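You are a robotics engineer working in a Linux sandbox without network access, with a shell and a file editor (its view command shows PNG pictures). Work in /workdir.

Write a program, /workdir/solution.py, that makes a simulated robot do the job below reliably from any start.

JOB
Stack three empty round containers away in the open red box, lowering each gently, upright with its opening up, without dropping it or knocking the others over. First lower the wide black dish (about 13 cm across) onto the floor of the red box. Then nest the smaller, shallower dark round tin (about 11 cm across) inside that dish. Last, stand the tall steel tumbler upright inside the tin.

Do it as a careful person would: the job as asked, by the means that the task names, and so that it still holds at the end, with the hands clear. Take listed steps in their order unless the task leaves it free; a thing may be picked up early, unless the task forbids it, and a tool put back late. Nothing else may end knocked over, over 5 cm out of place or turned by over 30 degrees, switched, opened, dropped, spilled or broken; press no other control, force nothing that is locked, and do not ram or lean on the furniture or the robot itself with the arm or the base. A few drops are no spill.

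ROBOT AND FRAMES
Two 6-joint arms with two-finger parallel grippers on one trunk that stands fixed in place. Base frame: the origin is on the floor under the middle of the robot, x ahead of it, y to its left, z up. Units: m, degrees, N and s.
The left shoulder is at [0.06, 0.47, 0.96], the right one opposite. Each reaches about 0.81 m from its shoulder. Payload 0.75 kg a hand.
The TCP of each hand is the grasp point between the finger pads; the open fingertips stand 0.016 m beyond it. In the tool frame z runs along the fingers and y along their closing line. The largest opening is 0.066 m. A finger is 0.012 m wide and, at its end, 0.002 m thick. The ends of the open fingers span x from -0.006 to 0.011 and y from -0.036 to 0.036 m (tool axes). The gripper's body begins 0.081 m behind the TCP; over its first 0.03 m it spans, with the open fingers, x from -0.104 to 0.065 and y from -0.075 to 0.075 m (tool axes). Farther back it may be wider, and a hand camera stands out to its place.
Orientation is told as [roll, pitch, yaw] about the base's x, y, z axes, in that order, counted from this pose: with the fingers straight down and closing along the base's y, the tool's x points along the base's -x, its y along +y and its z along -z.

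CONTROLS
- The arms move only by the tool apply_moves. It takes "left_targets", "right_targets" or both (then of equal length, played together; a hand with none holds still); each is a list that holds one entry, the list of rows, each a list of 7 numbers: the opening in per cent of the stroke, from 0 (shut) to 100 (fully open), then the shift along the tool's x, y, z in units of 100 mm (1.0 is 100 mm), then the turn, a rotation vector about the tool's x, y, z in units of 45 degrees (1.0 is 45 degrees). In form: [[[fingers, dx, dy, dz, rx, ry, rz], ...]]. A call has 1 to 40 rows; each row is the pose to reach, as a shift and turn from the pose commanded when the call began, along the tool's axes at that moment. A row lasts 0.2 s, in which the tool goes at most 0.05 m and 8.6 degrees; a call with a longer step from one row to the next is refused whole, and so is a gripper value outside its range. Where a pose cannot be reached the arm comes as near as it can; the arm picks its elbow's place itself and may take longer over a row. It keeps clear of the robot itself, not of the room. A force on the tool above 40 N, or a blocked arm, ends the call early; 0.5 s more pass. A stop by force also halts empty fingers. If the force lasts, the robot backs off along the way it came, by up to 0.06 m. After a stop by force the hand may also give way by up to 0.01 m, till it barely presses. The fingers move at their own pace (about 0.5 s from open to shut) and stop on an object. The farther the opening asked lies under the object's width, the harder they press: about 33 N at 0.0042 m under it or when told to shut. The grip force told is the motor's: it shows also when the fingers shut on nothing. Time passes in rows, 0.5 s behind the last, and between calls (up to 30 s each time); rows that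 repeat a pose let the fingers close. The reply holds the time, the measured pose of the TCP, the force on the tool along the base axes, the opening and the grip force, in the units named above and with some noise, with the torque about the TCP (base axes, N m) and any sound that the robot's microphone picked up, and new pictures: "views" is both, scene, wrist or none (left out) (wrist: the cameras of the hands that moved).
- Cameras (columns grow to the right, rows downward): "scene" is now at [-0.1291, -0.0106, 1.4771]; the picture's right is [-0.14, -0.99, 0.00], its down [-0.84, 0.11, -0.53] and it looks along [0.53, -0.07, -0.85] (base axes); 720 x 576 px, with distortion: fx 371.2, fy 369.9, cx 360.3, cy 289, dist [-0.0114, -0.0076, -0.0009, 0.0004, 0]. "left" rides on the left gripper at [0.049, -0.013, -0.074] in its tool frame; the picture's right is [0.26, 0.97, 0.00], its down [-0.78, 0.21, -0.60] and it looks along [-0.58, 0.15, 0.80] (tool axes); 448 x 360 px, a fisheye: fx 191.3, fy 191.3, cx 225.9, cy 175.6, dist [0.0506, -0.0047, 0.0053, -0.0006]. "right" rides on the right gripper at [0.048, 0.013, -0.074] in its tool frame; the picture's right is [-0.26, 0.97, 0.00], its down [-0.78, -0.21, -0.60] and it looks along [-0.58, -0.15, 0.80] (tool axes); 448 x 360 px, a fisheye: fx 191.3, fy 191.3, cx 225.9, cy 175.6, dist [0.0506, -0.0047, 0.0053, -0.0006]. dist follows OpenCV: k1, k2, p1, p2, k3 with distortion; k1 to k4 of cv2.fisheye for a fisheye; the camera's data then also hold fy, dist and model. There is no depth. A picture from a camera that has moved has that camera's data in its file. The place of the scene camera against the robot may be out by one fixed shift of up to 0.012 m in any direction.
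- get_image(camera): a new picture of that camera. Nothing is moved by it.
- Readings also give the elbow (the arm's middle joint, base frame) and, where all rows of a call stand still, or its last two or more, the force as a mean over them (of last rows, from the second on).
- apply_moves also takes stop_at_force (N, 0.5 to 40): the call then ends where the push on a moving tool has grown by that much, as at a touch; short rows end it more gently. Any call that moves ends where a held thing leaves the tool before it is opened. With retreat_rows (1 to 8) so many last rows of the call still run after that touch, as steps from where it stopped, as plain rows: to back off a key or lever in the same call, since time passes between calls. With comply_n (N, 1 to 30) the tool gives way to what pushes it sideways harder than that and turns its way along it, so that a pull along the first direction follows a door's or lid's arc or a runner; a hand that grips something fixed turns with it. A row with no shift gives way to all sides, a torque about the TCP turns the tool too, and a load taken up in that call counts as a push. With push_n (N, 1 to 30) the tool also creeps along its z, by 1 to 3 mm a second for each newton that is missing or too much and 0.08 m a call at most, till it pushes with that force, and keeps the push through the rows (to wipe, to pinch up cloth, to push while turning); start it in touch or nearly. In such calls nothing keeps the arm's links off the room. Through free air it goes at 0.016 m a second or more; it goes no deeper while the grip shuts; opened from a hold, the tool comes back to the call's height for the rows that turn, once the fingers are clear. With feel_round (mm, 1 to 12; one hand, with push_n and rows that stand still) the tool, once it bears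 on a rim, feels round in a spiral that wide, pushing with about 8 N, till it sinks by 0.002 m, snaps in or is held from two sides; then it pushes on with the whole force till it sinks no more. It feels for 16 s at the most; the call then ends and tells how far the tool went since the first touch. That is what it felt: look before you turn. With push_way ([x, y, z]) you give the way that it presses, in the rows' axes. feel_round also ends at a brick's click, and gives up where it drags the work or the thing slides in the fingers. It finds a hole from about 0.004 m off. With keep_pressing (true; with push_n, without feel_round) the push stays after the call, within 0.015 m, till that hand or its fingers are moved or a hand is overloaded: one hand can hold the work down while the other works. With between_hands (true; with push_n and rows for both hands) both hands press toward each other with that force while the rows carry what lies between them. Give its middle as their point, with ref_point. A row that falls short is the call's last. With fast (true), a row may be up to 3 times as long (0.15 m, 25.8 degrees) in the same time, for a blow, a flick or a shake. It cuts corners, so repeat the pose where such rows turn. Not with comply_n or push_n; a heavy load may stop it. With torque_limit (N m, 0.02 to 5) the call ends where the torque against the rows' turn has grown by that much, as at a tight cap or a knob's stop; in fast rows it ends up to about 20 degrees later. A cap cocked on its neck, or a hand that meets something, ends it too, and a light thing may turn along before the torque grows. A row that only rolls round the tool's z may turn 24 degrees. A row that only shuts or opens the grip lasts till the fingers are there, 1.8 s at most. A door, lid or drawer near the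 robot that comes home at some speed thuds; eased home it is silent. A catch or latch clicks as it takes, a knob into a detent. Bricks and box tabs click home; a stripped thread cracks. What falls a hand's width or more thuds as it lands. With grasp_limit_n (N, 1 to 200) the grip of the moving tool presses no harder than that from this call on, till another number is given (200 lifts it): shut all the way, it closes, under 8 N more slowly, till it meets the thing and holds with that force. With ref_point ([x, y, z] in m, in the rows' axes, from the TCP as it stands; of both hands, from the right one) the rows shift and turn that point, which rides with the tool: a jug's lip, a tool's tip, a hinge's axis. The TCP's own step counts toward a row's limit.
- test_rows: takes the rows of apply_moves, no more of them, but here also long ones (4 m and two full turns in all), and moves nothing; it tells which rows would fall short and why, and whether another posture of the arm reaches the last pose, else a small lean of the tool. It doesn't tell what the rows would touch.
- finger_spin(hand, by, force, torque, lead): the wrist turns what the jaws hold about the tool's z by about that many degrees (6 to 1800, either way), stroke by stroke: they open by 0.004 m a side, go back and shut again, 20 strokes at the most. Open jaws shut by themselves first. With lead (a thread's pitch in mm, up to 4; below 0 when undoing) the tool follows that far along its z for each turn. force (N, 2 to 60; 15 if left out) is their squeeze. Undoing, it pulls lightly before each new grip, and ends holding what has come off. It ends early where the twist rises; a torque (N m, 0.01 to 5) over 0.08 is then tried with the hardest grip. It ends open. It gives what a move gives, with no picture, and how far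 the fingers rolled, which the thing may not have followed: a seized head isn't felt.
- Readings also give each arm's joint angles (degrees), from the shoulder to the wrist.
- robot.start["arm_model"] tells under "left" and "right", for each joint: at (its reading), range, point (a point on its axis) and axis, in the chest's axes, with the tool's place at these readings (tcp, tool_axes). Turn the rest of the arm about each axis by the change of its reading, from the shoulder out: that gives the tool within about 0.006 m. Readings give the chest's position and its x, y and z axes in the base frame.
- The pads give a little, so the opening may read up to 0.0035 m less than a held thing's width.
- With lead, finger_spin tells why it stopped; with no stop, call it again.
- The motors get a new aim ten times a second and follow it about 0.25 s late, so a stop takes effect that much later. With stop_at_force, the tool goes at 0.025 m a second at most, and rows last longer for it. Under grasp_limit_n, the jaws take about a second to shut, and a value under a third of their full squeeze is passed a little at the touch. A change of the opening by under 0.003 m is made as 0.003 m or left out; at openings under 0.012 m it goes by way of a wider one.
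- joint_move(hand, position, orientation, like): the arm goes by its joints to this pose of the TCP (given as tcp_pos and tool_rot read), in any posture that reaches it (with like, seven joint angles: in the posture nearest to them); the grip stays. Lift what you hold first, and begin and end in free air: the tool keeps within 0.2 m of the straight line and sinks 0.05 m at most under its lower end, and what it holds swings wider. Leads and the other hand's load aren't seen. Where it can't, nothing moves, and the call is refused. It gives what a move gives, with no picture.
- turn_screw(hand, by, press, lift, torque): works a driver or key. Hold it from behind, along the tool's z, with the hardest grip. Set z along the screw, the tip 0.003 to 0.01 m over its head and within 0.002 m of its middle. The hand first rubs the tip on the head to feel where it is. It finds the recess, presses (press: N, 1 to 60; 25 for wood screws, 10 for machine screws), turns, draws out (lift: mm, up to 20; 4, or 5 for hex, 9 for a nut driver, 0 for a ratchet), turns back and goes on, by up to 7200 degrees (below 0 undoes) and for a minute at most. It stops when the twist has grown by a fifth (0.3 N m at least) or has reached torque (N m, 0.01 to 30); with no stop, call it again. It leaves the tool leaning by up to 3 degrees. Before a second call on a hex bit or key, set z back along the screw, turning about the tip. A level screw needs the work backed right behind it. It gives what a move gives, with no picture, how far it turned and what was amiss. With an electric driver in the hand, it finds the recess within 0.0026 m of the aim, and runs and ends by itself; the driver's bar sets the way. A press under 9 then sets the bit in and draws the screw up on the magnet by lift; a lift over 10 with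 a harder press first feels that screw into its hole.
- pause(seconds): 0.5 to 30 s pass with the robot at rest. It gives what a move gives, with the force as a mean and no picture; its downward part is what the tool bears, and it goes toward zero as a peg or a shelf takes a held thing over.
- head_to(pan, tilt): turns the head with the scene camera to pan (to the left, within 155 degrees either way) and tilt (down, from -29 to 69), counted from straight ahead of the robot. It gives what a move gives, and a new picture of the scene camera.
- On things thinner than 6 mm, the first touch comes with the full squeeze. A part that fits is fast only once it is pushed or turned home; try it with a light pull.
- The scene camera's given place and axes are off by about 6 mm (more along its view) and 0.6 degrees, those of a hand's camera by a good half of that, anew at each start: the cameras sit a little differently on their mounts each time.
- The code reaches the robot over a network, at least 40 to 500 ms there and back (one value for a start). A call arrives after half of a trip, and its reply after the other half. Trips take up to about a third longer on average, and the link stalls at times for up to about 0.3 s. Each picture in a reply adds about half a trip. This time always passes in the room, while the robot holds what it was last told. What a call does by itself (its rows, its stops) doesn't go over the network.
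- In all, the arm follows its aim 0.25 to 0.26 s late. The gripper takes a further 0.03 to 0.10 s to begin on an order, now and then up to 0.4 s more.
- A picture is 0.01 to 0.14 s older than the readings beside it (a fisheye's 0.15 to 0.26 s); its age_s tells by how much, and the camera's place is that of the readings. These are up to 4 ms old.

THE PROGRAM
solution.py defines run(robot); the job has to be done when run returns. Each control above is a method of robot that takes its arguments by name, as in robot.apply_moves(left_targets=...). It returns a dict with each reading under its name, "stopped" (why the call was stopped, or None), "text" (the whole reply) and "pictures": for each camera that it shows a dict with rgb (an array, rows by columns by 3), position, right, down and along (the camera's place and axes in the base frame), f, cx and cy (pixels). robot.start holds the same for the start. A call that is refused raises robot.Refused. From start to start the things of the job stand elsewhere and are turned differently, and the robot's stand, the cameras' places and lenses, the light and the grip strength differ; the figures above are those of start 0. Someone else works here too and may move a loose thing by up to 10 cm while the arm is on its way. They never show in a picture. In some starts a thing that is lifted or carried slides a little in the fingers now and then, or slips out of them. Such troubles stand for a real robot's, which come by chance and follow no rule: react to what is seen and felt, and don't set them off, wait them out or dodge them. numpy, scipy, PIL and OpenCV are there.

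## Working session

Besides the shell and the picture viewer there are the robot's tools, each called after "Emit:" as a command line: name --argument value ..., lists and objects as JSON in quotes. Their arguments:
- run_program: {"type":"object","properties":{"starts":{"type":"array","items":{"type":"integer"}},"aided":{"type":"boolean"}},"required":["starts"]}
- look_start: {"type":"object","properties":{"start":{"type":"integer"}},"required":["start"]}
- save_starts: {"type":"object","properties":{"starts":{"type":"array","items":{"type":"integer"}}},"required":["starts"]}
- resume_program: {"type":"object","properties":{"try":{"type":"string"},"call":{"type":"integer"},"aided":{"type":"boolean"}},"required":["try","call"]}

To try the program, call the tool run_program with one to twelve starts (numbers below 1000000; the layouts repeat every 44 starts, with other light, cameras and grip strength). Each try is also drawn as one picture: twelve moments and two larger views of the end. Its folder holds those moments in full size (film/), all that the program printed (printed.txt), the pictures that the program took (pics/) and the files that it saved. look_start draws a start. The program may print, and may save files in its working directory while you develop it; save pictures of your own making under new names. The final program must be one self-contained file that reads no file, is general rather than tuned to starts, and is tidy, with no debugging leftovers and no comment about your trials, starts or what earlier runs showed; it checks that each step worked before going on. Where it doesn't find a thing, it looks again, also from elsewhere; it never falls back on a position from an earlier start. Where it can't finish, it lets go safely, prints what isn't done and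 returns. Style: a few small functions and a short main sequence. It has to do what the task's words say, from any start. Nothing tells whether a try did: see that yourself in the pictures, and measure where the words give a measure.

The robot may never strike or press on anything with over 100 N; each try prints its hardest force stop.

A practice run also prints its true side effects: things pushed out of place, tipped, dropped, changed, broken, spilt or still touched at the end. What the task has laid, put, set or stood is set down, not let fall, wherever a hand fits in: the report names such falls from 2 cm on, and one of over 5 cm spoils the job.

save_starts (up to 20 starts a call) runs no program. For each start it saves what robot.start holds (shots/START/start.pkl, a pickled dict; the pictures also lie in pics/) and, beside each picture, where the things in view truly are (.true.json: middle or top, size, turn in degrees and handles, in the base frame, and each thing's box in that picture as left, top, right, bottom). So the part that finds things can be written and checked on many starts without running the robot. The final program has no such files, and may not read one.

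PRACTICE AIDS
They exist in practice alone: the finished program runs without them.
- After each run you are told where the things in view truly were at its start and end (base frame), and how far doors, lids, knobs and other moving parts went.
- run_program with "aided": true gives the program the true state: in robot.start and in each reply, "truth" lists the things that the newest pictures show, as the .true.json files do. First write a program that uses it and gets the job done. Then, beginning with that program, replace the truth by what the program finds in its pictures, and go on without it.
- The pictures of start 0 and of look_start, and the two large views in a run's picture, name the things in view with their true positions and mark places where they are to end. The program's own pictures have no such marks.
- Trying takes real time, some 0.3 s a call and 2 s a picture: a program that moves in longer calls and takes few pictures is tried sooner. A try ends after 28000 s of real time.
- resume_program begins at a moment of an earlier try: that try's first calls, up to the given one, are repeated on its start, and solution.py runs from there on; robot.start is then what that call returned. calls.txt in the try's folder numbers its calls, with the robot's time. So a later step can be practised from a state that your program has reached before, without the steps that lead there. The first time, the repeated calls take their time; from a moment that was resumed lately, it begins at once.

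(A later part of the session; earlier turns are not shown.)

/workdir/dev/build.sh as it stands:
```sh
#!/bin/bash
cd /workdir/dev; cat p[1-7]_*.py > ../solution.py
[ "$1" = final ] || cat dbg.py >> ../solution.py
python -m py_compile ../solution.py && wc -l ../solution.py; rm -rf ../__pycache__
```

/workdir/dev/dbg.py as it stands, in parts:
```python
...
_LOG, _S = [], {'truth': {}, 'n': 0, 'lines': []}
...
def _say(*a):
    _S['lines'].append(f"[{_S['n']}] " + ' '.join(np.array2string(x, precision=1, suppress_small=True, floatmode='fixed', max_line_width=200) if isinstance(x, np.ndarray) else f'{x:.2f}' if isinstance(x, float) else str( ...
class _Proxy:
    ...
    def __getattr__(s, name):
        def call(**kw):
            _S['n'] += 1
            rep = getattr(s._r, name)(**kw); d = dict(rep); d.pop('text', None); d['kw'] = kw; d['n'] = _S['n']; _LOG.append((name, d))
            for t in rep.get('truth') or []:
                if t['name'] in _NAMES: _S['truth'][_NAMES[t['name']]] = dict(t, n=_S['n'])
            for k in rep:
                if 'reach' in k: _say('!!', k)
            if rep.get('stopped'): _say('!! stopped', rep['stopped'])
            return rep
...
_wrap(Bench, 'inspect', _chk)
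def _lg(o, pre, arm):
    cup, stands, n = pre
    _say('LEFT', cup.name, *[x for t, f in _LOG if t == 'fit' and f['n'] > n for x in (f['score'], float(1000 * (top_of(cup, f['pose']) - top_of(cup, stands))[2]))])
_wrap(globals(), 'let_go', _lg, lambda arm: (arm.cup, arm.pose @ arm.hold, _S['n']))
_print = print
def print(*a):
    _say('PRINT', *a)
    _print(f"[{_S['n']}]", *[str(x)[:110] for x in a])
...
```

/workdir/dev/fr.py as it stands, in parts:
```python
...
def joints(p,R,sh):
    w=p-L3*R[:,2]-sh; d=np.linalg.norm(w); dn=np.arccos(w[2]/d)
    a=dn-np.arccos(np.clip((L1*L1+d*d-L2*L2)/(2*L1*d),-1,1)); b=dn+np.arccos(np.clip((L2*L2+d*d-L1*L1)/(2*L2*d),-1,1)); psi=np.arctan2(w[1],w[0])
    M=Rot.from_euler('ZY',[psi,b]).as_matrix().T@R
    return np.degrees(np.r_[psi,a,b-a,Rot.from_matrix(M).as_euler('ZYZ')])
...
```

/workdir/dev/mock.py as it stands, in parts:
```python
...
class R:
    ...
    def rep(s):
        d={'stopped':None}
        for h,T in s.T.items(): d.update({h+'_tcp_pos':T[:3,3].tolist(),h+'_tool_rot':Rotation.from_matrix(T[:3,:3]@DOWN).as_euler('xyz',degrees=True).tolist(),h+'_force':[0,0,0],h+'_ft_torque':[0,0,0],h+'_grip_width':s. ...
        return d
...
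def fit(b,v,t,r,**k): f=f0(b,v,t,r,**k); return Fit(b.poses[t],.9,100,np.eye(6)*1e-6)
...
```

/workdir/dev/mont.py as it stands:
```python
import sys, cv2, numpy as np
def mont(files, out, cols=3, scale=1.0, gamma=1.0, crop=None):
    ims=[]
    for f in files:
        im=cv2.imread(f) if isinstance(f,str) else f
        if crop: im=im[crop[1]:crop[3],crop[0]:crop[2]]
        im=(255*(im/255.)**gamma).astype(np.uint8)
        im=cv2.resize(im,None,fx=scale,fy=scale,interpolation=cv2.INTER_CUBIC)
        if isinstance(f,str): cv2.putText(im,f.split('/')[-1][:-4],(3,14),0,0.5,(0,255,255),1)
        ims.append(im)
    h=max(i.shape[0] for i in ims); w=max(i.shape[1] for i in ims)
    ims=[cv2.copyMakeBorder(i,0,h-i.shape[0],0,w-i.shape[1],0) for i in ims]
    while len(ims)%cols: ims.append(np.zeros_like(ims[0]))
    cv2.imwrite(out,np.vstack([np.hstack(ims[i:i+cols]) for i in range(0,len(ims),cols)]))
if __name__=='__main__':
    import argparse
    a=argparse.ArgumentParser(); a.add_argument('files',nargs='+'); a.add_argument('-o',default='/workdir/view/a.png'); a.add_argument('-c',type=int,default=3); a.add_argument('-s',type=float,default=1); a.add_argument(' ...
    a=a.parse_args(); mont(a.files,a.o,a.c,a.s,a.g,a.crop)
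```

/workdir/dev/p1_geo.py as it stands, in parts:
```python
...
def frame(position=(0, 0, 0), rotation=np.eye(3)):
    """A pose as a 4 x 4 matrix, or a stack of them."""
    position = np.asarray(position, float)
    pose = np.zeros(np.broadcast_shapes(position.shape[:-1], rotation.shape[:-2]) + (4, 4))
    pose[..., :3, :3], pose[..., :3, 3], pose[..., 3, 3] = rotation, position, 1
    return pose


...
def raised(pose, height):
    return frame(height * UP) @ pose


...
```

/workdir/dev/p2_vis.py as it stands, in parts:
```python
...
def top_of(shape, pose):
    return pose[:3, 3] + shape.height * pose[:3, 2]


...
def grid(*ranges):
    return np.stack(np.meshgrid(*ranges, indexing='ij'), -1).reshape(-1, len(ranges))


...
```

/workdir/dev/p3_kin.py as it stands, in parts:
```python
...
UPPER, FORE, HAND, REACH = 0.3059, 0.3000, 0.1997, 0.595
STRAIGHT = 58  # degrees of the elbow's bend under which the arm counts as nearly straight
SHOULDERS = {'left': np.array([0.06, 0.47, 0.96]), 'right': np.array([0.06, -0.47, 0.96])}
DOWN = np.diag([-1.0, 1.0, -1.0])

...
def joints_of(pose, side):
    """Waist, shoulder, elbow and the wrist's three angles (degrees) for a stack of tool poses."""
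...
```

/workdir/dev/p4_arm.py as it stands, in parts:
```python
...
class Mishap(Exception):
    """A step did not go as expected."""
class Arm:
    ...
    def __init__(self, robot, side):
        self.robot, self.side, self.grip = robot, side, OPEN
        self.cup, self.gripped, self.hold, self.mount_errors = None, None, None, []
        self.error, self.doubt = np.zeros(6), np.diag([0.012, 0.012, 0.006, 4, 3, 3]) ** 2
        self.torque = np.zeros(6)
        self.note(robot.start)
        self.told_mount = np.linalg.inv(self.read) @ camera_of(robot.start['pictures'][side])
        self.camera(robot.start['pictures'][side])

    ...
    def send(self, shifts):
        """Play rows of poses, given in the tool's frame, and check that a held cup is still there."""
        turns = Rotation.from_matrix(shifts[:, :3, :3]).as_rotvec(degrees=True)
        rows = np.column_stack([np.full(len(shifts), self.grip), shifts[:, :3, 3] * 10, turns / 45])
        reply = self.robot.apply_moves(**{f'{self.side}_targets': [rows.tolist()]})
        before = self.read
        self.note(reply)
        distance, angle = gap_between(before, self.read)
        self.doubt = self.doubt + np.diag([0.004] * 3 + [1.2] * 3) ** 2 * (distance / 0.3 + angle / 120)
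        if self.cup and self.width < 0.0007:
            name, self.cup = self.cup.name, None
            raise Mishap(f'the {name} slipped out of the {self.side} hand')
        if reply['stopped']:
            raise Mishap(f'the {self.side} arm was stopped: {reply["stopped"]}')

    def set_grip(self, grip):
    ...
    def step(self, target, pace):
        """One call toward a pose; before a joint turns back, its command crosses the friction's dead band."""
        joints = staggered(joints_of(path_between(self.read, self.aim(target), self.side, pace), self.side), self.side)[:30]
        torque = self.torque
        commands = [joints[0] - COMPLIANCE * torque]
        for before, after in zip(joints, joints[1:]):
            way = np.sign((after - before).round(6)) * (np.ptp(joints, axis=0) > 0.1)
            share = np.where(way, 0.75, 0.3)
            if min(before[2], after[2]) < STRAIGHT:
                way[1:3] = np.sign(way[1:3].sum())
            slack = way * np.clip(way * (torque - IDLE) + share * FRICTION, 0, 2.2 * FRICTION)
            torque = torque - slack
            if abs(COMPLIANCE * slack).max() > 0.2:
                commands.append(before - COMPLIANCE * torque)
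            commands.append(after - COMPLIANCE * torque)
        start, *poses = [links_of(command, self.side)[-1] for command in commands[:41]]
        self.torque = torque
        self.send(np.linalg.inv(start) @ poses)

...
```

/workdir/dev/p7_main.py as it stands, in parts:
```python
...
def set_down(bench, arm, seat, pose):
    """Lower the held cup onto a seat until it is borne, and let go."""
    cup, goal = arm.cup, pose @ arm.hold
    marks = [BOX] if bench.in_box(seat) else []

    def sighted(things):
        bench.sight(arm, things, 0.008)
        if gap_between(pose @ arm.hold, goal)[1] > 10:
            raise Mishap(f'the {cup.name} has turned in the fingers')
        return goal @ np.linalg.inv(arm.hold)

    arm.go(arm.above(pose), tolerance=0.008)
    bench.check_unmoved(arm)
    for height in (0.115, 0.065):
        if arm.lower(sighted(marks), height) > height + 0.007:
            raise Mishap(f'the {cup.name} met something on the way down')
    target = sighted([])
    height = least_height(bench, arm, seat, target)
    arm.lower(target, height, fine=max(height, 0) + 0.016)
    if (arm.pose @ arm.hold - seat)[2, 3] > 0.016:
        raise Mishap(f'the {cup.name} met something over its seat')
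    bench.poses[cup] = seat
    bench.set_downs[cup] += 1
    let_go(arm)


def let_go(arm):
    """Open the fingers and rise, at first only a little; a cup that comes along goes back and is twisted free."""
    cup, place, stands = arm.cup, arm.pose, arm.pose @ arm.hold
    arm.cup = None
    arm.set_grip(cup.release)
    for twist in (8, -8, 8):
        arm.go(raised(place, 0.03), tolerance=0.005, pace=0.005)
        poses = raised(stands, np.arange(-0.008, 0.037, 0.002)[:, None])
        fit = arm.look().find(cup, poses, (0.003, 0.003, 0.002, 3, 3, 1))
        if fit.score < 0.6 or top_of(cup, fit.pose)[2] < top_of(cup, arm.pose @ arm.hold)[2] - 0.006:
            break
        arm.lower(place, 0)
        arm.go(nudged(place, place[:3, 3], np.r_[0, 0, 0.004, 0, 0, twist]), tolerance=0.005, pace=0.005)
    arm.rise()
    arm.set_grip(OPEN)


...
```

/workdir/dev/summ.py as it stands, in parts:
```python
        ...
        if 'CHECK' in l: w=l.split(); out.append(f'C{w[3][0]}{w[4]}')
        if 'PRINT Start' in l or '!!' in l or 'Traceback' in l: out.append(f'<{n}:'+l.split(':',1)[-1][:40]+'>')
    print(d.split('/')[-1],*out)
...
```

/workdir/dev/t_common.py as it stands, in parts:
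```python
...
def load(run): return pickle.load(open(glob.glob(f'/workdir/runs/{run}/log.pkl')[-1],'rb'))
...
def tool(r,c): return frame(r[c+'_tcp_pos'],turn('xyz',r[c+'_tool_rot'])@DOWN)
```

```bash
cd /workdir/dev; python summ.py '015*'; head -30 ../runs/015_start21/trace.txt | cut -c1-220; head -12 ../runs/015_start21/calls.txt | cut -c1-200; cat show.py calls.py
```

```text
015_start10 
  [18]r.dish B cl14 s569 (1,-4,2 t0/1) z-2 tau-8 L0.62/2.79 CT0.78 
  [65]r.tin B cl12 s526 (-3,-5,4 t2/5) z4 tau-5 L0.83/4.1 CT0.96 
  [114]l.tumbler B cl13 s570 (8,2,2 t2/1) z2 tau-6 L0.95/3.78 CT0.78
015_start21 <1:[1] !! left hand out of reach, approache> <2:[2] !! left hand out of reach, approache> <3:[3] !! left hand out of reach, approache> <4:[4] !! left hand out of reach, approache> <5:[5] !! left hand out of reach, approache> <6:[6] !! left hand out of reach, approache> <6: the left arm stays 0.423 m short.> <7:[7] !! left hand out of reach, approache> <8:[8] !! left hand out of reach, approache> <9:[9] !! left hand out of reach, approache> <10:[10] !! left hand out of reach, approach> <11:[11] !! left hand out of reach, approach> <12:[12] !! left hand out of reach, approach> <12: the left arm stays 0.398 m short.> <13:[13] !! left hand out of reach, approach> <14:[14] !! left hand out of reach, approach> <15:[15] !! left hand out of reach, approach> <16:[16] !! left hand out of reach, approach> <17:[17] !! left hand out of reach, approach> <18:[18] !! left hand out of reach, approach> <18: the left arm stays 0.379 m short.> <19:[19] !! left hand out of reach, approach> <20:[20] !! left hand out of reach, approach> <21:[21] !! left hand out of reach, approach> <22:[22] !! left hand out of reach, approach> <23:[23] !! left hand out of reach, approach> <24:[24] !! left hand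 out of reach, approach> <24: the left arm stays 0.368 m short.> <25:[25] !! left hand out of reach, approach> <26:[26] !! left hand out of reach, approach> <27:[27] !! left hand out of reach, approach> <28:[28] !! left hand out of reach, approach> <29:[29] !! left hand out of reach, approach> <30:[30] !! left hand out of reach, approach> <30: the left arm stays 0.389 m short.> <31:[31] !! left hand out of reach, approach> <32:[32] !! left hand out of reach, approach> <33:[33] !! left hand out of reach, approach> <34:[34] !! left hand out of reach, approach> <35:[35] !! left hand out of reach, approach> <36:[36] !! left hand out of reach, approach> <36: the left arm stays 0.412 m short.> <37:[37] !! left hand out of reach, approach> <38:[38] !! left hand out of reach, approach> <39:[39] !! left hand out of reach, approach> <40:[40] !! left hand out of reach, approach> <41:[41] !! left hand out of reach, approach> <42:[42] !! left hand out of reach, approach> <42: the left arm stays 0.423 m short.> <43:[43] !! left hand out of reach, approach> <44:[44] !! left hand out of reach, approach> <45:[45] !! left hand out of reach, approach> <46:[46] !! left hand out of reach, approach> <47:[47] !! left hand out of reach, approach> <48:[48] !! left hand out of reach, approach> <48: the left arm stays 0.417 m short.> <49:[49] !! left hand out of reach, approach> <50:[50] !! left hand out of reach, approach> <51:[51] !! left hand out of reach, approach> <52:[52] !! left hand out of reach, approach> <53:[53] !! left hand out of reach, approach> <54:[54] !! left hand out of reach, approach> <54: the left arm stays 0.409 m short.> <55:[55] !! left hand out of reach, approach> <56:[56] !! left hand out of reach, approach> <57:[57] !! left hand out of reach, approach> <58:[58] !! left hand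 out of reach, approach> <59:[59] !! left hand out of reach, approach> <60:[60] !! left hand out of reach, approach> <60: the left arm stays 0.401 m short.> <61:[61] !! left hand out of reach, approach> <62:[62] !! left hand out of reach, approach> <63:[63] !! left hand out of reach, approach> <64:[64] !! left hand out of reach, approach> <65:[65] !! left hand out of reach, approach> <66:[66] !! left hand out of reach, approach> <66: the left arm stays 0.357 m short.> <67:[67] !! left hand out of reach, approach> <68:[68] !! left hand out of reach, approach> <69:[69] !! left hand out of reach, approach> <70:[70] !! left hand out of reach, approach> <71:[71] !! left hand out of reach, approach> <72:[72] !! left hand out of reach, approach> <72: the left arm stays 0.329 m short.> <73:[73] !! left hand out of reach, approach> <74:[74] !! left hand out of reach, approach> <75:[75] !! left hand out of reach, approach> <76:[76] !! left hand out of reach, approach> <77:[77] !! left hand out of reach, approach> <78:[78] !! left hand out of reach, approach> <78: the left arm stays 0.307 m short.> <79:[79] !! left hand out of reach, approach> <80:[80] !! left hand out of reach, approach> <81:[81] !! left hand out of reach, approach> <82:[82] !! left hand out of reach, approach> <83:[83] !! left hand out of reach, approach> <84:[84] !! left hand out of reach, approach> <84: the left arm stays 0.301 m short.> <85:[85] !! left hand out of reach, approach> <86:[86] !! left hand out of reach, approach> <87:[87] !! left hand out of reach, approach> <88:[88] !! left hand out of reach, approach> <89:[89] !! left hand out of reach, approach> <90:[90] !! left hand out of reach, approach> <90: the left arm stays 0.294 m short.> <91:[91] !! left hand out of reach, approach> <92:[92] !! left hand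 out of reach, approach> <93:[93] !! left hand out of reach, approach> <94:[94] !! left hand out of reach, approach> <95:[95] !! left hand out of reach, approach> <96:[96] !! left hand out of reach, approach> <96: the left arm stays 0.285 m short.> <97:[97] !! left hand out of reach, approach> <98:[98] !! left hand out of reach, approach> <99:[99] !! left hand out of reach, approach> <100:[100] !! left hand out of reach, approac> <101:[101] !! left hand out of reach, approac> <102:[102] !! left hand out of reach, approac> <102: the left arm stays 0.273 m short.> <103:[103] !! left hand out of reach, approac> <104:[104] !! left hand out of reach, approac> <105:[105] !! left hand out of reach, approac> <106:[106] !! left hand out of reach, approac> <107:[107] !! left hand out of reach, approac> <108:[108] !! left hand out of reach, approac> <108: the left arm stays 0.262 m short.> <109:[109] !! left hand out of reach, approac> <110:[110] !! left hand out of reach, approac> <111:[111] !! left hand out of reach, approac> <112:[112] !! left hand out of reach, approac> <113:[113] !! left hand out of reach, approac> <114:[114] !! left hand out of reach, approac> <114: the left arm stays 0.257 m short.> <115:[115] !! left hand out of reach, approac> <116:[116] !! left hand out of reach, approac> <117:[117] !! left hand out of reach, approac> <118:[118] !! left hand out of reach, approac> <119:[119] !! left hand out of reach, approac> <120:[120] !! left hand out of reach, approac> <120: the left arm stays 0.249 m short.>
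015_start22 
  [17]r.dish <24: the right hand does not see the dish.> 
  [29]r.dish B cl8 s567 <53: the force on the tool passed its limit > <53: the right arm was stopped: stopped in r> B cl9 s567 <63: the force on the tool passed its limit > <63: the right arm was stopped: stopped in r> B cl9 s567 (-3,-0,7 t2/10) z4 tau-5 L0.85/16.74 CT0.94 
  [98]l.tin T s447 (-1,-2,-0 t0/0) z0 tau-5 L0.82/5.23 
  [140]r.tin B cl2 s531 (1,1,-2 t5/5) z12 tau-2 L0.79/-4.76 CT0.95 
  [188]l.tumbler B cl23 s569 (-3,-3,-2 t1/2) z5 tau-6 L0.77/2.41 CT0.76
015_start23 
  [20]r.dish B cl8 s581 (2,2,13 t1/10) z-2 tau-8 L0.63/8.56 CT0.93 
  [68]l.tin B cl12 s566 (1,-1,1 t1/5) z5 tau-6 L0.86/9.71 CT0.89 
  [113]l.tumbler B cl20 s517 (-2,-0,2 t1/1) z2 tau-6 L0.77/-6.86 CT0.76
015_start28 
  [20]r.dish B cl9 s570 (2,-1,-2 t0/1) z2 tau-6 L0.72/3.81 CT0.85 
  [63]l.tin B cl7 s565 (-2,2,7 t3/11) z7 tau-5 L0.9/5.25 CT0.95 
  [109]l.tumbler B cl35 s555 (1,-2,1 t0/1) z2 tau-6 L0.84/1.87 CT0.77
015_start35 
  [20]r.dish B cl5 s589 (1,1,-0 t1/1) z1 tau-7 L0.82/1.18 CT0.92 <63: the force on the tool passed its limit > <63: the right arm was stopped: stopped in r> 
  [66]l.tin B cl11 s484 (0,1,1 t1/5) z5 tau-6 L0.88/4.11 CT0.94 
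  [110]l.tumbler B cl29 s534 (5,-2,3 t1/1) z2 tau-6 L0.85/6.78 CT0.84
[1] !! left hand out of reach, approached as far as the arm can
[2] !! left hand out of reach, approached as far as the arm can
[3] !! left hand out of reach, approached as far as the arm can
[4] !! left hand out of reach, approached as far as the arm can
[5] !! left hand out of reach, approached as far as the arm can
[6] !! left hand out of reach, approached as far as the arm can
[6] PRINT Starting afresh: the left arm stays 0.423 m short.
[7] !! left hand out of reach, approached as far as the arm can
[8] !! left hand out of reach, approached as far as the arm can
[9] !! left hand out of reach, approached as far as the arm can
[10] !! left hand out of reach, approached as far as the arm can
[11] !! left hand out of reach, approached as far as the arm can
[12] !! left hand out of reach, approached as far as the arm can
[12] PRINT Starting afresh: the left arm stays 0.398 m short.
[13] !! left hand out of reach, approached as far as the arm can
[14] !! left hand out of reach, approached as far as the arm can
[15] !! left hand out of reach, approached as far as the arm can
[16] !! left hand out of reach, approached as far as the arm can
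[17] !! left hand out of reach, approached as far as the arm can
[18] !! left hand out of reach, approached as far as the arm can
[18] PRINT Starting afresh: the left arm stays 0.379 m short.
[19] !! left hand out of reach, approached as far as the arm can
[20] !! left hand out of reach, approached as far as the arm can
[21] !! left hand out of reach, approached as far as the arm can
[22] !! left hand out of reach, approached as far as the arm can
[23] !! left hand out of reach, approached as far as the arm can
[24] !! left hand out of reach, approached as far as the arm can
[24] PRINT Starting afresh: the left arm stays 0.368 m short.
[25] !! left hand out of reach, approached as far as the arm can
[26] !! left hand out of reach, approached as far as the arm can
1 4.0 s apply_moves
2 5.1 s apply_moves
3 6.1 s apply_moves
4 7.2 s apply_moves
5 8.3 s apply_moves
6 9.4 s apply_moves
7 10.6 s apply_moves
8 11.6 s apply_moves
9 12.7 s apply_moves
10 13.8 s apply_moves
11 15.0 s apply_moves
12 16.0 s apply_moves
# show.py run n1 n2 ... : the wrist/scene pictures of these calls with the fits drawn in
from t_common import *
L=load(sys.argv[1]); ns=list(map(int,sys.argv[2:])); ims=[]; SH={s.name:s for s in (BOX,*STACK)}
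for t,r in L:
    if t in('get_image','head_to') and r['n'] in ns:
        p=list(r['pictures'].values())[0]; v=View(p); im=(255*(p['rgb'][...,::-1]/255.)**.7).astype(np.uint8); sc=1.5 if p['model']=='fisheye' else .93
        im=cv2.resize(im,None,fx=sc,fy=sc,interpolation=cv2.INTER_CUBIC); txt=str(r['n'])
        for t2,f in L:
            if t2=='fit' and f['n']==r['n']:
                v.eye,v.axes=f['eye'],f['axes']; v.clear=np.unpackbits(f['clear'])[:v.clear.size].reshape(v.clear.shape).astype(np.float32)
                e=v.seen_edges(SH[f['name']],f['pose']); txt+=f" {f['name']} {f['score']:.2f}"
                if len(e):
                    for u in v.trace(f['pose'],e)[0]: cv2.circle(im,tuple(int(round(x*16)) for x in (u+.5)*sc-.5),18,(0,255,0) if f['name']=='red box' else (255,255,0),-1,cv2.LINE_AA,4)
        cv2.putText(im,txt,(3,16),0,.55,(0,255,255),1); ims.append(im)
mont(ims,'/workdir/view/a.png',min(3,len(ims)))
from t_common import *
L=load(sys.argv[1]); a,b=int(sys.argv[2]),int(sys.argv[3])
for t,r in L:
    if t=='apply_moves' and a<=r['n']<=b:
        k=list(r['kw'])[0]; h=k.split('_')[0]; P=tool(r,h); q=joints_of(P[None],h)[0]; rows=np.array(r['kw'][k][0])
        print(r['n'],h[0],'pos',1000*P[:3,3],'q',q[:5],'tau',joint_torques(links_of(q,h),r[h+'_force'],r[h+'_ft_torque'])[[1,2,4]],'w %.1f'%(1000*r[h+'_grip_width']),'cmd',100*P[:3,:3]@rows[-1,1:4],len(rows),r.get('sound') or '')
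```

View /workdir/runs/015_start21/film.png

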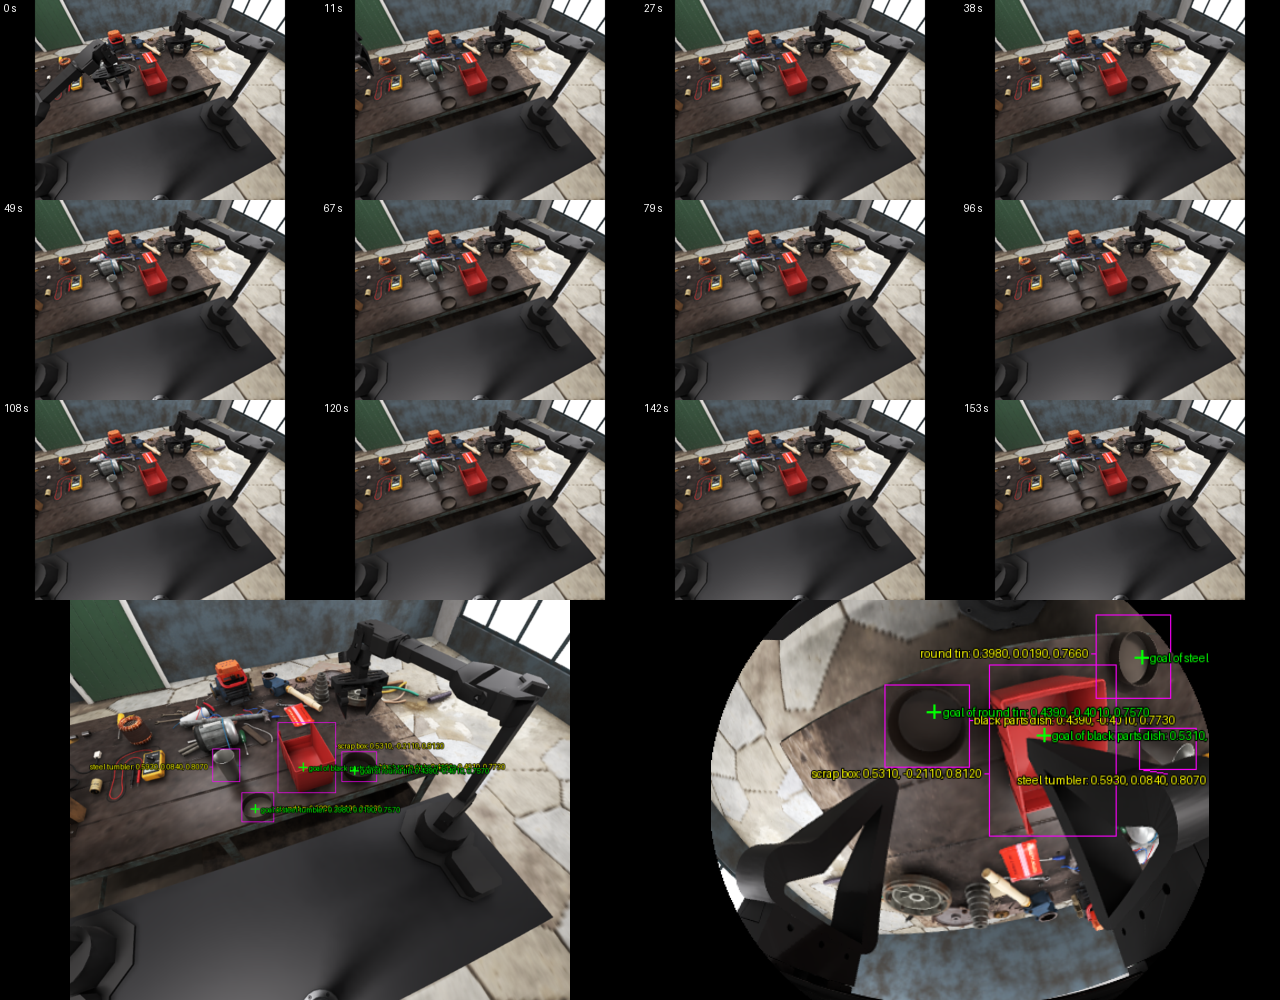

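```bash
cd /workdir/dev; sed -i "s/        if 'PRINT Start' in l or '!!' in l or 'Traceback' in l: out.append/        if ('PRINT Start' in l or '!! left' in l or '!! right' in l or 'Traceback' in l) and len(out)<40: out.append/" summ.py; cat t_common.py; python - <<'E'
from t_common import *
L=load('015_start21')
for t,r in L[:8]:
    if t in('start','apply_moves'):
        P=tool(r,'left'); print(t,r['left_tcp_pos'],r['left_tool_rot'],r['left_joint angles'],joints_of(P[None],'left')[0].round())
import glob,pickle
for s in range(44):
    r=pickle.load(open(f'/workdir/shots/{s}/start.pkl','rb'))
    o=[]
    for h in SHOULDERS:
        q=np.array(r[h+'_joint angles']); m=joints_of(tool(r,h)[None],h)[0]
        o.append(f"{h[0]} {np.round(r[h+'_tcp_pos'],2).tolist()} {m.round().astype(int).tolist()}" if abs(m[[3]]).max()>10 or abs(m[5])>90 else '')
    if any(o): print(s,*o)
print(r['arm_model']['left'])
E
```

```text
import pickle, time, sys, glob
for _f in sorted(glob.glob('/workdir/dev/p[1-7]_*.py')): exec(compile(open(_f).read(),_f,'exec'))
from mont import mont
np.set_printoptions(linewidth=200,suppress=True,precision=1)
def load(run): return pickle.load(open(glob.glob(f'/workdir/runs/{run}/log.pkl')[-1],'rb'))
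NAMES={'black parts dish':DISH,'round tin':TIN,'steel tumbler':TUMBLER,'scrap box':BOX}
def truth(r):
    return {NAMES[t['name']]:frame([*t['centre'][:2],t['foot_top_z'][0]],turn('z',t['yaw']-90 if t['name']=='scrap box' else 0)) for t in r['truth'] if t['name'] in NAMES}
def draw(view,things,scale=2,others=()):
    im=(255*(view.picture['rgb'][...,::-1]/255.)**.7)
    im[...,0]+=40*(view.clear<.5)
    im=cv2.resize(np.clip(im,0,255).astype(np.uint8),None,fx=scale,fy=scale,interpolation=cv2.INTER_CUBIC)
    for sh,T in things:
        e=view.seen_edges(sh,T,others)
        if len(e):
            for u in view.trace(T,e)[0]: cv2.circle(im,tuple(int(round(v*16)) for v in (u+.5)*scale-.5),16,(0,255,0),-1,cv2.LINE_AA,4)
    return im
def diff(A,B,h=0):
    return np.r_[1000*(A[:3,3]+h*A[:3,2]-B[:3,3]-h*B[:3,2]),Rotation.from_matrix(A[:3,:3]@B[:3,:3].T).as_rotvec(degrees=True)]
def tool(r,c): return frame(r[c+'_tcp_pos'],turn('xyz',r[c+'_tool_rot'])@DOWN)
start [0.2893, 0.0262, 1.0594] [0.7, 0.4, 0.0] [62.7, 32.9, 0.0, 41.6, 0.0, 106.3, 62.6] [-63.  44.  30.  -0. 106. -63.]
apply_moves [0.2404, 0.16, 1.2214] [-0.4, -0.2, -0.1] [59.8, 10.9, 0.0, 42.7, 0.1, 125.9, 59.7] [-60.  22.  31.  -0. 126. -60.]
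apply_moves [0.2371, 0.1664, 1.228] [-1.2, -0.7, -0.2] [59.7, 9.5, 0.0, 43.2, 0.1, 126.0, 59.5] [-60.  21.  32.  -0. 126. -60.]
apply_moves [0.2341, 0.1737, 1.2345] [-1.9, -1.1, -0.1] [59.5, 7.9, 0.0, 44.1, 0.1, 125.9, 59.4] [-60.  19.  33.  -0. 126. -59.]
apply_moves [0.2318, 0.1811, 1.24] [-2.5, -1.5, -0.1] [59.2, 6.3, 0.0, 44.9, 0.1, 125.9, 59.1] [-59.  17.  34.   0. 126. -59.]
{'at': [22.69, 1.48, 0.0, 87.96, -0.06, 91.25, 22.58], 'range': [[-175.0, 175.0], [-104.0, 70.0], [0.0, 0.0], [2.0, 178.0], [-175.0, 175.0], [-105.0, 126.0], [-175.0, 175.0]], 'point': [[0.06, 0.47, -0.048], [0.06, 0.47, 0.0], [0.06, 0.47, 0.0], [0.1221, 0.4441, 0.2984], [0.3066, 0.3669, 0.3003], [0.3988, 0.3283, 0.3013], [0.3977, 0.3289, 0.1966]], 'axis': [[0.0, 0.0, -1.0], [0.3858, 0.9226, 0.0], [0.0, 0.0, 0.0], [0.3858, 0.9226, 0.0], [-0.9225, 0.3858, -0.0098], [0.3858, 0.9226, 0.001], [0.0107, -0.0055, 0.9999]], 'slides': [False, False, False, False, False, False, False], 'tcp': [0.3968, 0.3294, 0.1016], 'tool_axes': [[-1.0, 0.0011, 0.0099], [0.0012, 1.0, 0.0055], [-0.0099, 0.0055, -0.9999]]}
```

```bash
cd /workdir/dev; sed -n '/^\[29\]/,/^\[8[0-9]\]/p' ../runs/015_start22/trace.txt | cut -c1-250; python calls.py 015_start22 47 64
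```

```text
[29] SURVEY red box [511.0 -47.3] off [10.0 -1.3] dish [ 458.8 -336.0] off [ 9.8 -2.0] tin [420.0 234.4] off [10.0 -0.6] tumbler [506.3 380.9] off [11.3 -0.1] yaw -0.02 edge 0.36
[29] PICK right dish [ 488.0 -277.9  796.6] tooltilt 12.07 stretch 483.67 cl -96.00 q [  28.0   51.0   71.0  -11.0   65.0 -116.0] cpu 0.76
[31]  go r [ 488.0 -277.9  939.7] calls 2 off [ 1.2  0.4 -0.6 -0.3  0.1  0.2] lean 0.00
[32]  grip 45 w 30.00 moved [0.5 0.4 0.0]
[34]   sight r dish 0.84 107 seen [ 0.1  1.0  0.4 -1.1 -0.2 -0.0] err [ 9.6 -5.6 -2.3 -3.5  0.8  1.5]
[35]  go r [ 488.0 -277.9  851.6] calls 1 off [-0.1  0.1  2.9  0.1 -0.3  0.2] lean 0.00
[36]   sight r dish 0.87 94 seen [-1.8  0.8 -2.2 -2.0  0.5 -0.0] err [11.5 -6.8 -0.8 -2.8  1.0  1.7]
[40]  lower to 0.00 got -0.35 calls 4 off [-0.1 -0.2] w 30.00 tau -2.06
[41]  grip 0 w 2.50 moved [-0.2 -1.1 -0.9]
[43]   hold 0.89 change [ 5.9  0.0  3.7 -0.7 -0.5 -0.7] held true-est (box axes) [1.4 4.1 1.9] tilt true 2 est 0.00 w 2.20
[44]  go r [ 490.7 -277.1  947.7] calls 1 off [-0.6 -0.5 -1.1  0.3  0.0 -0.1] lean 0.00
[45]   hold 0.95 change [ 0.0 -0.1 -0.2  0.2  0.0  0.0] held true-est (box axes) [0.8 3.8 1.6] tilt true 2 est 0.87 w 2.20
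[45] PLACE BOX [24.0  0.0  4.0] right dish [481.4 -66.6 804.7] tooltilt 4.65 stretch 567.23 cl 8.21 q [ 42.0  67.0  37.0   4.0  73.0 122.0] dip 10.00
[47]  go r [481.4 -66.6 966.6] calls 2 off [ 0.6  0.6 -1.1 -0.2  0.1 -0.3] lean 1.50
[49]   hold 0.85 change [-0.1  0.3  0.3 -0.3  0.0  0.0] held true-est (box axes) [-1.1  2.5 -2.6] tilt true 11 est 8.69 w 2.20
[49]   sight r red box 0.96 35 seen [-6.2  2.2 -3.3  0.4  0.0  2.4] err [14.7 -7.0  0.1 -3.2  0.8 -0.5] held true-est (box axes) [-5.3  5.0 -3.9] tilt true 11 est 8.30 w 2.20
[53] !! stopped stopped in row 4 (right hand): the force on the tool passed its limit at 40 N (the readings are from after the stop); the commanded pose is now the measured one
[53] PRINT Starting afresh: the right arm was stopped: stopped in row 4 (right hand): the force on the tool passed its limit at 40 N (the readings are from after the stop); the commanded pose is now the measured one.
[54]  go r [480.9 -68.4 967.9] calls 1 off [-2.0 -3.0 -3.5 -0.4  0.2  0.2] lean 1.50
[56]  go r [ 400.0 -450.0 1080.0] calls 2 off [ 0.4 -1.8 -1.0  0.9  0.1 -0.4] lean 0.00
[57] SURVEY red box [511.0 -47.3] off [10.0 -1.3] tin [419.9 234.4] off [ 9.9 -0.6] tumbler [506.3 380.8] off [11.3 -0.2] yaw -0.06 edge 0.36
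[57] PLACE BOX [24.0  0.0  4.0] right dish [481.4 -66.6 805.3] tooltilt 4.60 stretch 567.04 cl 9.13 q [ 42.0  68.0  36.0   4.0  74.0 122.0] dip 10.00
[59]  go r [481.4 -66.6 967.1] calls 2 off [-1.5 -1.0  0.7 -0.4  0.6  0.1] lean 1.50
[61]   hold 0.86 change [-0.1 -0.1 -0.0  0.1 -0.0  0.0] held true-est (box axes) [-4.3  5.0 -4.3] tilt true 12 est 9.47 w 2.20
[61]   sight r red box 0.95 34 seen [-2.4  1.4 -4.0  0.0 -0.3  0.3] err [15.5 -7.5  1.9 -3.2  0.7 -0.7] held true-est (box axes) [-5.2  5.8 -6.2] tilt true 12 est 9.41 w 2.20
[63] !! stopped stopped in row 4 (right hand): the force on the tool passed its limit at 40 N (the readings are from after the stop); the commanded pose is now the measured one
[63] PRINT Starting afresh: the right arm was stopped: stopped in row 4 (right hand): the force on the tool passed its limit at 40 N (the readings are from after the stop); the commanded pose is now the measured one.
[64]  go r [479.8 -69.0 967.7] calls 1 off [ 0.5 -0.8 -2.8 -0.1 -0.3 -0.0] lean 0.75
[66]  go r [ 400.0 -450.0 1080.0] calls 2 off [ 0.5 -0.5 -0.2  0.5  0.3  0.1] lean 0.00
[67] SURVEY red box [510.9 -47.4] off [ 9.9 -1.4] tin [419.9 234.4] off [ 9.9 -0.6] tumbler [506.2 380.8] off [11.2 -0.2] yaw -0.07 edge 0.36
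[67] PLACE BOX [24.0  0.0  4.0] right dish [481.4 -66.6 805.2] tooltilt 4.65 stretch 566.52 cl 8.94 q [ 42.0  68.0  36.0   4.0  73.0 122.0] dip 10.00
[69]  go r [481.4 -66.6 967.2] calls 2 off [-0.7  1.0 -0.2 -0.2  0.3  0.1] lean 1.25
[71]   hold 0.81 change [-0.1 -0.1 -0.3  0.1 -0.1 -0.0] held true-est (box axes) [-6.0  6.1 -6.2] tilt true 12 est 9.41 w 2.20
[71]   sight r red box 0.95 34 seen [-2.4  1.5 -4.0  0.0 -0.3  0.1] err [16.4 -8.1  3.8 -3.3  0.7 -0.8] held true-est (box axes) [-6.9  6.9 -8.1] tilt true 12 est 9.38 w 2.20
[74]  lower to 115.00 got 108.89 calls 3 off [ 2.2 -1.8] w 2.20 tau 1.95 held true-est (box axes) [-7.9  7.5 -7.7] tilt true 14 est 10.67 w 2.20
[75]   hold 0.83 change [ 0.0  0.1  0.4 -0.0  0.0 -0.0] held true-est (box axes) [-7.3  7.2 -7.4] tilt true 14 est 10.78 w 2.20
[75]   sight r red box 0.89 31 seen [ 4.8 -5.2  6.5 -0.2 -0.3 -2.1] err [15.8 -5.3 -0.9 -2.6  1.6  0.8] held true-est (box axes) [-5.4  2.9 -1.5] tilt true 14 est 11.88 w 2.20
[77]  lower to 65.00 got 60.90 calls 2 off [-0.6 -0.6] w 2.20 tau -0.67 held true-est (box axes) [-5.5  3.2 -1.4] tilt true 12 est 10.05 w 2.20
[78]   hold 0.90 change [-0.2 -0.3 -1.7  0.3  0.0  0.1] held true-est (box axes) [-4.8  3.0 -3.7] tilt true 12 est 10.51 w 2.20
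[89]  lower to -15.00 got 4.25 calls 11 off [1.0 2.3] w 3.50 tau -5.13 held true-est (box axes) [-3.3 -0.1  6.8] tilt true 2 est 9.64 w 3.50
47 r pos [469.4 -60.3 964.9] q [42.9 59.8 20.9  6.3 94. ] tau [-1.3 -1.7  0.4] w 2.2 cmd [ 111.1  -15.  -146.6] 25 
50 r pos [465.6 -59.5 949.4] q [43.  60.3 22.9  6.9 93. ] tau [-1.1 -1.6  0.5] w 2.2 cmd [ -3.4  -0.3 -15.3] 4 
51 r pos [467.  -59.8 931.7] q [42.8 60.7 25.5  6.9 90.5] tau [-1.1 -1.7  0.4] w 2.2 cmd [  2.8  -2.1 -16. ] 5 
52 r pos [467.6 -59.3 924.4] q [42.8 60.8 26.7  6.9 89.2] tau [-0.4 -1.8  0.5] w 2.2 cmd [-0.2  0.3 -6. ] 5 
53 r pos [466.2 -61.4 923.5] q [42.8 60.3 27.8  6.9 89. ] tau [-1.2 -0.5  0.3] w 2.2 cmd [-0.9 -0.3 -1.5] 4 
54 r pos [463.  -65.5 962.9] q [42.7 57.9 24.8  6.8 93.3] tau [ 6.1  3.  -0.1] w 2.2 cmd [-2.4 -1.9 65.8] 6 
55 r pos [ 436.8 -172.7 1011.6] q [35.3 33.1 58.3  7.2 85.1] tau [-0.7 -1.9  0.3] w 2.2 cmd [ -23.8 -108.6   23. ] 30 
56 r pos [ 385.7 -444.8 1078.9] q [-1.   4.5 83.4  9.  91.6] tau [ 4.   0.1 -0.2] w 2.2 cmd [ -62.1 -271.    71.1] 14 
58 r pos [ 398.8 -157.  1147.1] q [ 40.1  36.6  25.6   6.7 113.9] tau [-2.2  0.5  0.4] w 2.2 cmd [  5.1 291.5  50.6] 34 
59 r pos [464.  -61.7 966.3] q [42.9 59.4 21.4  7.1 95. ] tau [-2.7  2.3  0.4] w 2.2 cmd [  66.9   94.5 -179.3] 23 
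62 r pos [466.7 -61.  946.1] q [42.9 60.5 23.   6.6 93. ] tau [-2.4  2.9 -0.3] w 2.2 cmd [  0.5  -0.7 -19.8] 5 
63 r pos [464.3 -61.5 950.3] q [42.9 59.8 23.5  7.  93.2] tau [-2.3  3.  -0.2] w 2.2 cmd [-2.1  1.7 -9.4] 5 
64 r pos [464.2 -62.8 962.3] q [42.9 58.6 23.6  6.8 93.5] tau [ 5.7  2.3 -0.2] w 2.2 cmd [-1.8 -1.4 39.2] 3 
```

```bash
cd /workdir/dev; sed -n '/^\[5[0-9]\]/,/^\[66\]/p' ../runs/015_start35/trace.txt | cut -c1-250; python calls.py 015_start35 56 66; python - <<'E'
from t_common import *
for run,ns in (('015_start35',[63]),('015_start22',[53,63])):
  L=load(run)
  for t,r in L:
    if t=='apply_moves' and r['n'] in ns:
        print(r['stopped']); k=list(r['kw'])[0]; print(np.round(r['kw'][k][0],2)[:6].tolist()); print(r['right_force'],r['right_joint angles'])
E
```

```text
[56]  lower to -15.00 got 1.23 calls 9 off [0.6 2.7] w 3.60 tau -6.58 held true-est (box axes) [ 0.9  0.8 -0.5] tilt true 1 est 0.65 w 3.60
[57]  grip 20 w 13.70 moved [-0.2 -1.8 -4.7]
[58]  go r [356.7 129.8 830.3] calls 1 off [-0.7  0.3 -1.4 -0.4  0.4  0.1] lean 0.00
[60]  go r [356.7 129.4 922.7] calls 1 off [-1.3 -0.2 -5.3 -0.2  0.2 -0.4] lean 4.75
[61]  grip 100 w 65.90 moved [0.0 0.2 6.8]
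[61] LEFT dish 0.82 1.18
[62]   sight r red box 0.89 70 seen [-0.5  2.1  0.5  0.4 -0.5 -0.6] err [ 7.5 -5.6  1.1  2.3 -1.6 -1.6]
[62] CHECK dish True 0.92 113 top in box [-3.2 -3.6  4.1] tilt 0.79 true [-1.4 -1.8  4.0] 0
[63] !! stopped stopped in row 3 (right hand): the force on the tool passed its limit at 40 N (the readings are from after the stop); the commanded pose is now the measured one
[63] PRINT Starting afresh: the right arm was stopped: stopped in row 3 (right hand): the force on the tool passed its limit at 40 N (the readings are from after the stop); the commanded pose is now the measured one.
[65]  go r [ 280.0 -580.0 1080.0] calls 2 off [-4.4 -0.9 -7.0  2.1 -0.4 -0.2] lean 0.00
[66] SURVEY red box [419.9 110.4] off [ 8.9 -7.6] tin [399.2 274.4] off [ 9.2 -8.6] tumbler [417.7 403.5] off [10.7 -7.5] dish [422.4 114.5] off [10.4 -5.5] yaw -169.57 edge 0.31
56 r pos [349.5 133.6 798.9] q [ 67.1  75.8  24.6 -11.   57. ] tau [-6.6 -4.   0.4] w 3.6 cmd [ 0.   0.1 -4. ] 2 
57 r pos [349.3 131.8 794.2] q [ 67.1  75.8  25.6 -11.3  56.4] tau [-2.2 -2.4  0.4] w 13.7 cmd [0. 0. 0.] 4 
58 r pos [348.8 133.9 827.5] q [ 67.1  74.6  21.3 -10.1  61.9] tau [ 4.4  2.7 -0.4] w 13.7 cmd [ 3.3  8.5 68.9] 8 
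60 r pos [348.2 133.1 916. ] q [67.1 65.7 23.2 -9.8 64.7] tau [ 4.3  2.7 -0.4] w 13.7 cmd [-3.  -6.4 88.8] 12 
61 r pos [348.2 133.3 922.8] q [67.  64.8 23.7 -9.6 64.3] tau [3.8 0.3 0.3] w 65.9 cmd [0. 0. 0.] 4 
63 r pos [349.7 130.  930.8] q [66.8 64.  23.6 -9.6 65.2] tau [-3.5  2.   0.4] w 65.9 cmd [  -8.2 -111.7   54. ] 31 
64 r pos [336.6  34.4 968.8] q [ 65.   40.2  58.7 -12.9  57.7] tau [-2.8 -2.6  0.4] w 65.9 cmd [-27.2 -95.3  34.2] 31 
65 r pos [ 268.1 -575.3 1071.9] q [-26.6 -11.2  99.   -0.3  94.3] tau [-0.4  3.1 -0.4] w 65.9 cmd [-488.5 -236.   309.4] 28 
stopped in row 3 (right hand): the force on the tool passed its limit at 40 N (the readings are from after the stop); the commanded pose is now the measured one
[[100.0, 0.01, -0.04, -0.0, 0.01, 0.01, 0.0], [100.0, -0.0, -0.08, -0.15, 0.01, 0.01, 0.02], [100.0, -0.02, -0.12, -0.29, 0.01, 0.02, 0.03], [100.0, -0.03, -0.16, -0.43, 0.02, 0.02, 0.04], [100.0, -0.04, -0.2, -0.57, 0.02, 0.03, 0.06], [100.0, -0.04, -0.24, -0.71, 0.03, 0.04, 0.07]]
[-12.8, -30.5, -3.5] [66.8, 52.8, 0.0, 34.9, -9.6, 65.2, -8.6]
stopped in row 4 (right hand): the force on the tool passed its limit at 40 N (the readings are from after the stop); the commanded pose is now the measured one
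[[0.0, 0.03, 0.0, -0.2, -0.03, 0.02, -0.01], [0.0, 0.03, -0.01, -0.26, -0.03, 0.02, -0.01], [0.0, 0.01, -0.02, -0.08, -0.0, 0.0, -0.0], [0.0, -0.0, -0.01, 0.01, -0.01, 0.0, -0.0]]
[-0.6, -0.5, 1.8] [42.8, 49.1, 0.0, 39.0, 7.0, 89.0, 122.6]
stopped in row 4 (right hand): the force on the tool passed its limit at 40 N (the readings are from after the stop); the commanded pose is now the measured one
[[0.0, 0.04, -0.01, -0.25, -0.04, 0.03, -0.01], [0.0, 0.04, -0.02, -0.27, -0.04, 0.04, -0.01], [0.0, 0.01, -0.03, -0.08, -0.0, 0.01, -0.01], [0.0, 0.01, -0.02, 0.01, -0.0, 0.02, -0.01], [0.0, 0.01, -0.02, 0.1, -0.0, 0.02, -0.0]]
[-26.4, -23.7, -9.1] [42.9, 48.6, 0.0, 34.7, 7.0, 93.2, 123.0]
```

```bash
cd /workdir/dev; python - <<'E'
s=open('p3_kin.py').read()
s=s.replace("""STRAIGHT = 58  # degrees of the elbow's bend under which the arm counts as nearly straight
""","""STRAIGHT = 58  # degrees of the elbow's bend under which the arm counts as nearly straight
MOST_PITCH = 120  # degrees that the wrist may bend
""")
open('p3_kin.py','w').write(s)
s=open('p4_arm.py').read()
s=s.replace("""        torque = self.torque
        commands =""","""        joints[1:, 4] = np.minimum(joints[1:, 4], MOST_PITCH)
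        torque = self.torque
        commands =""")
s=s.replace("""        if reply['stopped']:
            raise Mishap(f'the {self.side} arm was stopped: {reply["stopped"]}')
""","""        self.stops = self.stops + 1 if reply['stopped'] else 0
        if self.stops > 1:
            raise Mishap(f'the {self.side} arm was stopped twice: {reply["stopped"]}')
""")
s=s.replace("self.torque = np.zeros(6)\n","self.torque, self.stops = np.zeros(6), 0\n")
s=s.replace('''and check that a held cup is still there."""''','''and check the load; friction alone may cause a single stop."""''')
open('p4_arm.py','w').write(s)
s=open('p7_main.py').read()
s=s.replace("    let_go(arm)\n","    let_go(arm, seat)\n").replace("def let_go(arm):","def let_go(arm, seat):")
s=s.replace("""    cup, place, stands = arm.cup, arm.pose, arm.pose @ arm.hold
    arm.cup = None
""","""    cup, place, arm.cup = arm.cup, arm.pose, None
    poses = frame(grid(*(place @ arm.hold)[:2, 3:], seat[2, 3] + np.arange(-0.012, 0.041, 0.002)))
""")
s=s.replace("""        poses = raised(stands, np.arange(-0.008, 0.037, 0.002)[:, None])
""","")
s=s.replace("top_of(cup, fit.pose)[2] < top_of(cup, arm.pose @ arm.hold)[2] - 0.006:","top_of(cup, fit.pose)[2] < top_of(cup, seat)[2] + 0.02:")
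open('p7_main.py','w').write(s)
s=open('dbg.py').read()
s=s.replace("def _lg(o, pre, arm):","def _lg(o, pre, arm, seat):").replace("lambda arm: (arm.cup, arm.pose @ arm.hold, _S['n'])","lambda arm, seat: (arm.cup, seat, _S['n'])")
s=s.replace("_say('!! stopped', rep['stopped'])","_say('!! stopped', rep['stopped'][:70]); _print(_S['n'], rep['stopped'][:70])")
open('dbg.py','w').write(s)
E
./build.sh; OMP_NUM_THREADS=1 timeout 500 python mock.py 2>&1 | tail -3; sed -n '/^def let_go/,/^def bring/p' p7_main.py
```

```text
1105 ../solution.py
Not stacked: dish, tin, tumbler.
350
def let_go(arm, seat):
    """Open the fingers and rise, at first only a little; a cup that comes along goes back and is twisted free."""
    cup, place, arm.cup = arm.cup, arm.pose, None
    poses = frame(grid(*(place @ arm.hold)[:2, 3:], seat[2, 3] + np.arange(-0.012, 0.041, 0.002)))
    arm.set_grip(cup.release)
    for twist in (8, -8, 8):
        arm.go(raised(place, 0.03), tolerance=0.005, pace=0.005)
        fit = arm.look().find(cup, poses, (0.003, 0.003, 0.002, 3, 3, 1))
        if fit.score < 0.6 or top_of(cup, fit.pose)[2] < top_of(cup, seat)[2] + 0.02:
            break
        arm.lower(place, 0)
        arm.go(nudged(place, place[:3, 3], np.r_[0, 0, 0.004, 0, 0, twist]), tolerance=0.005, pace=0.005)
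    arm.rise()
    arm.set_grip(OPEN)


def bring(bench, arms, cup):
```

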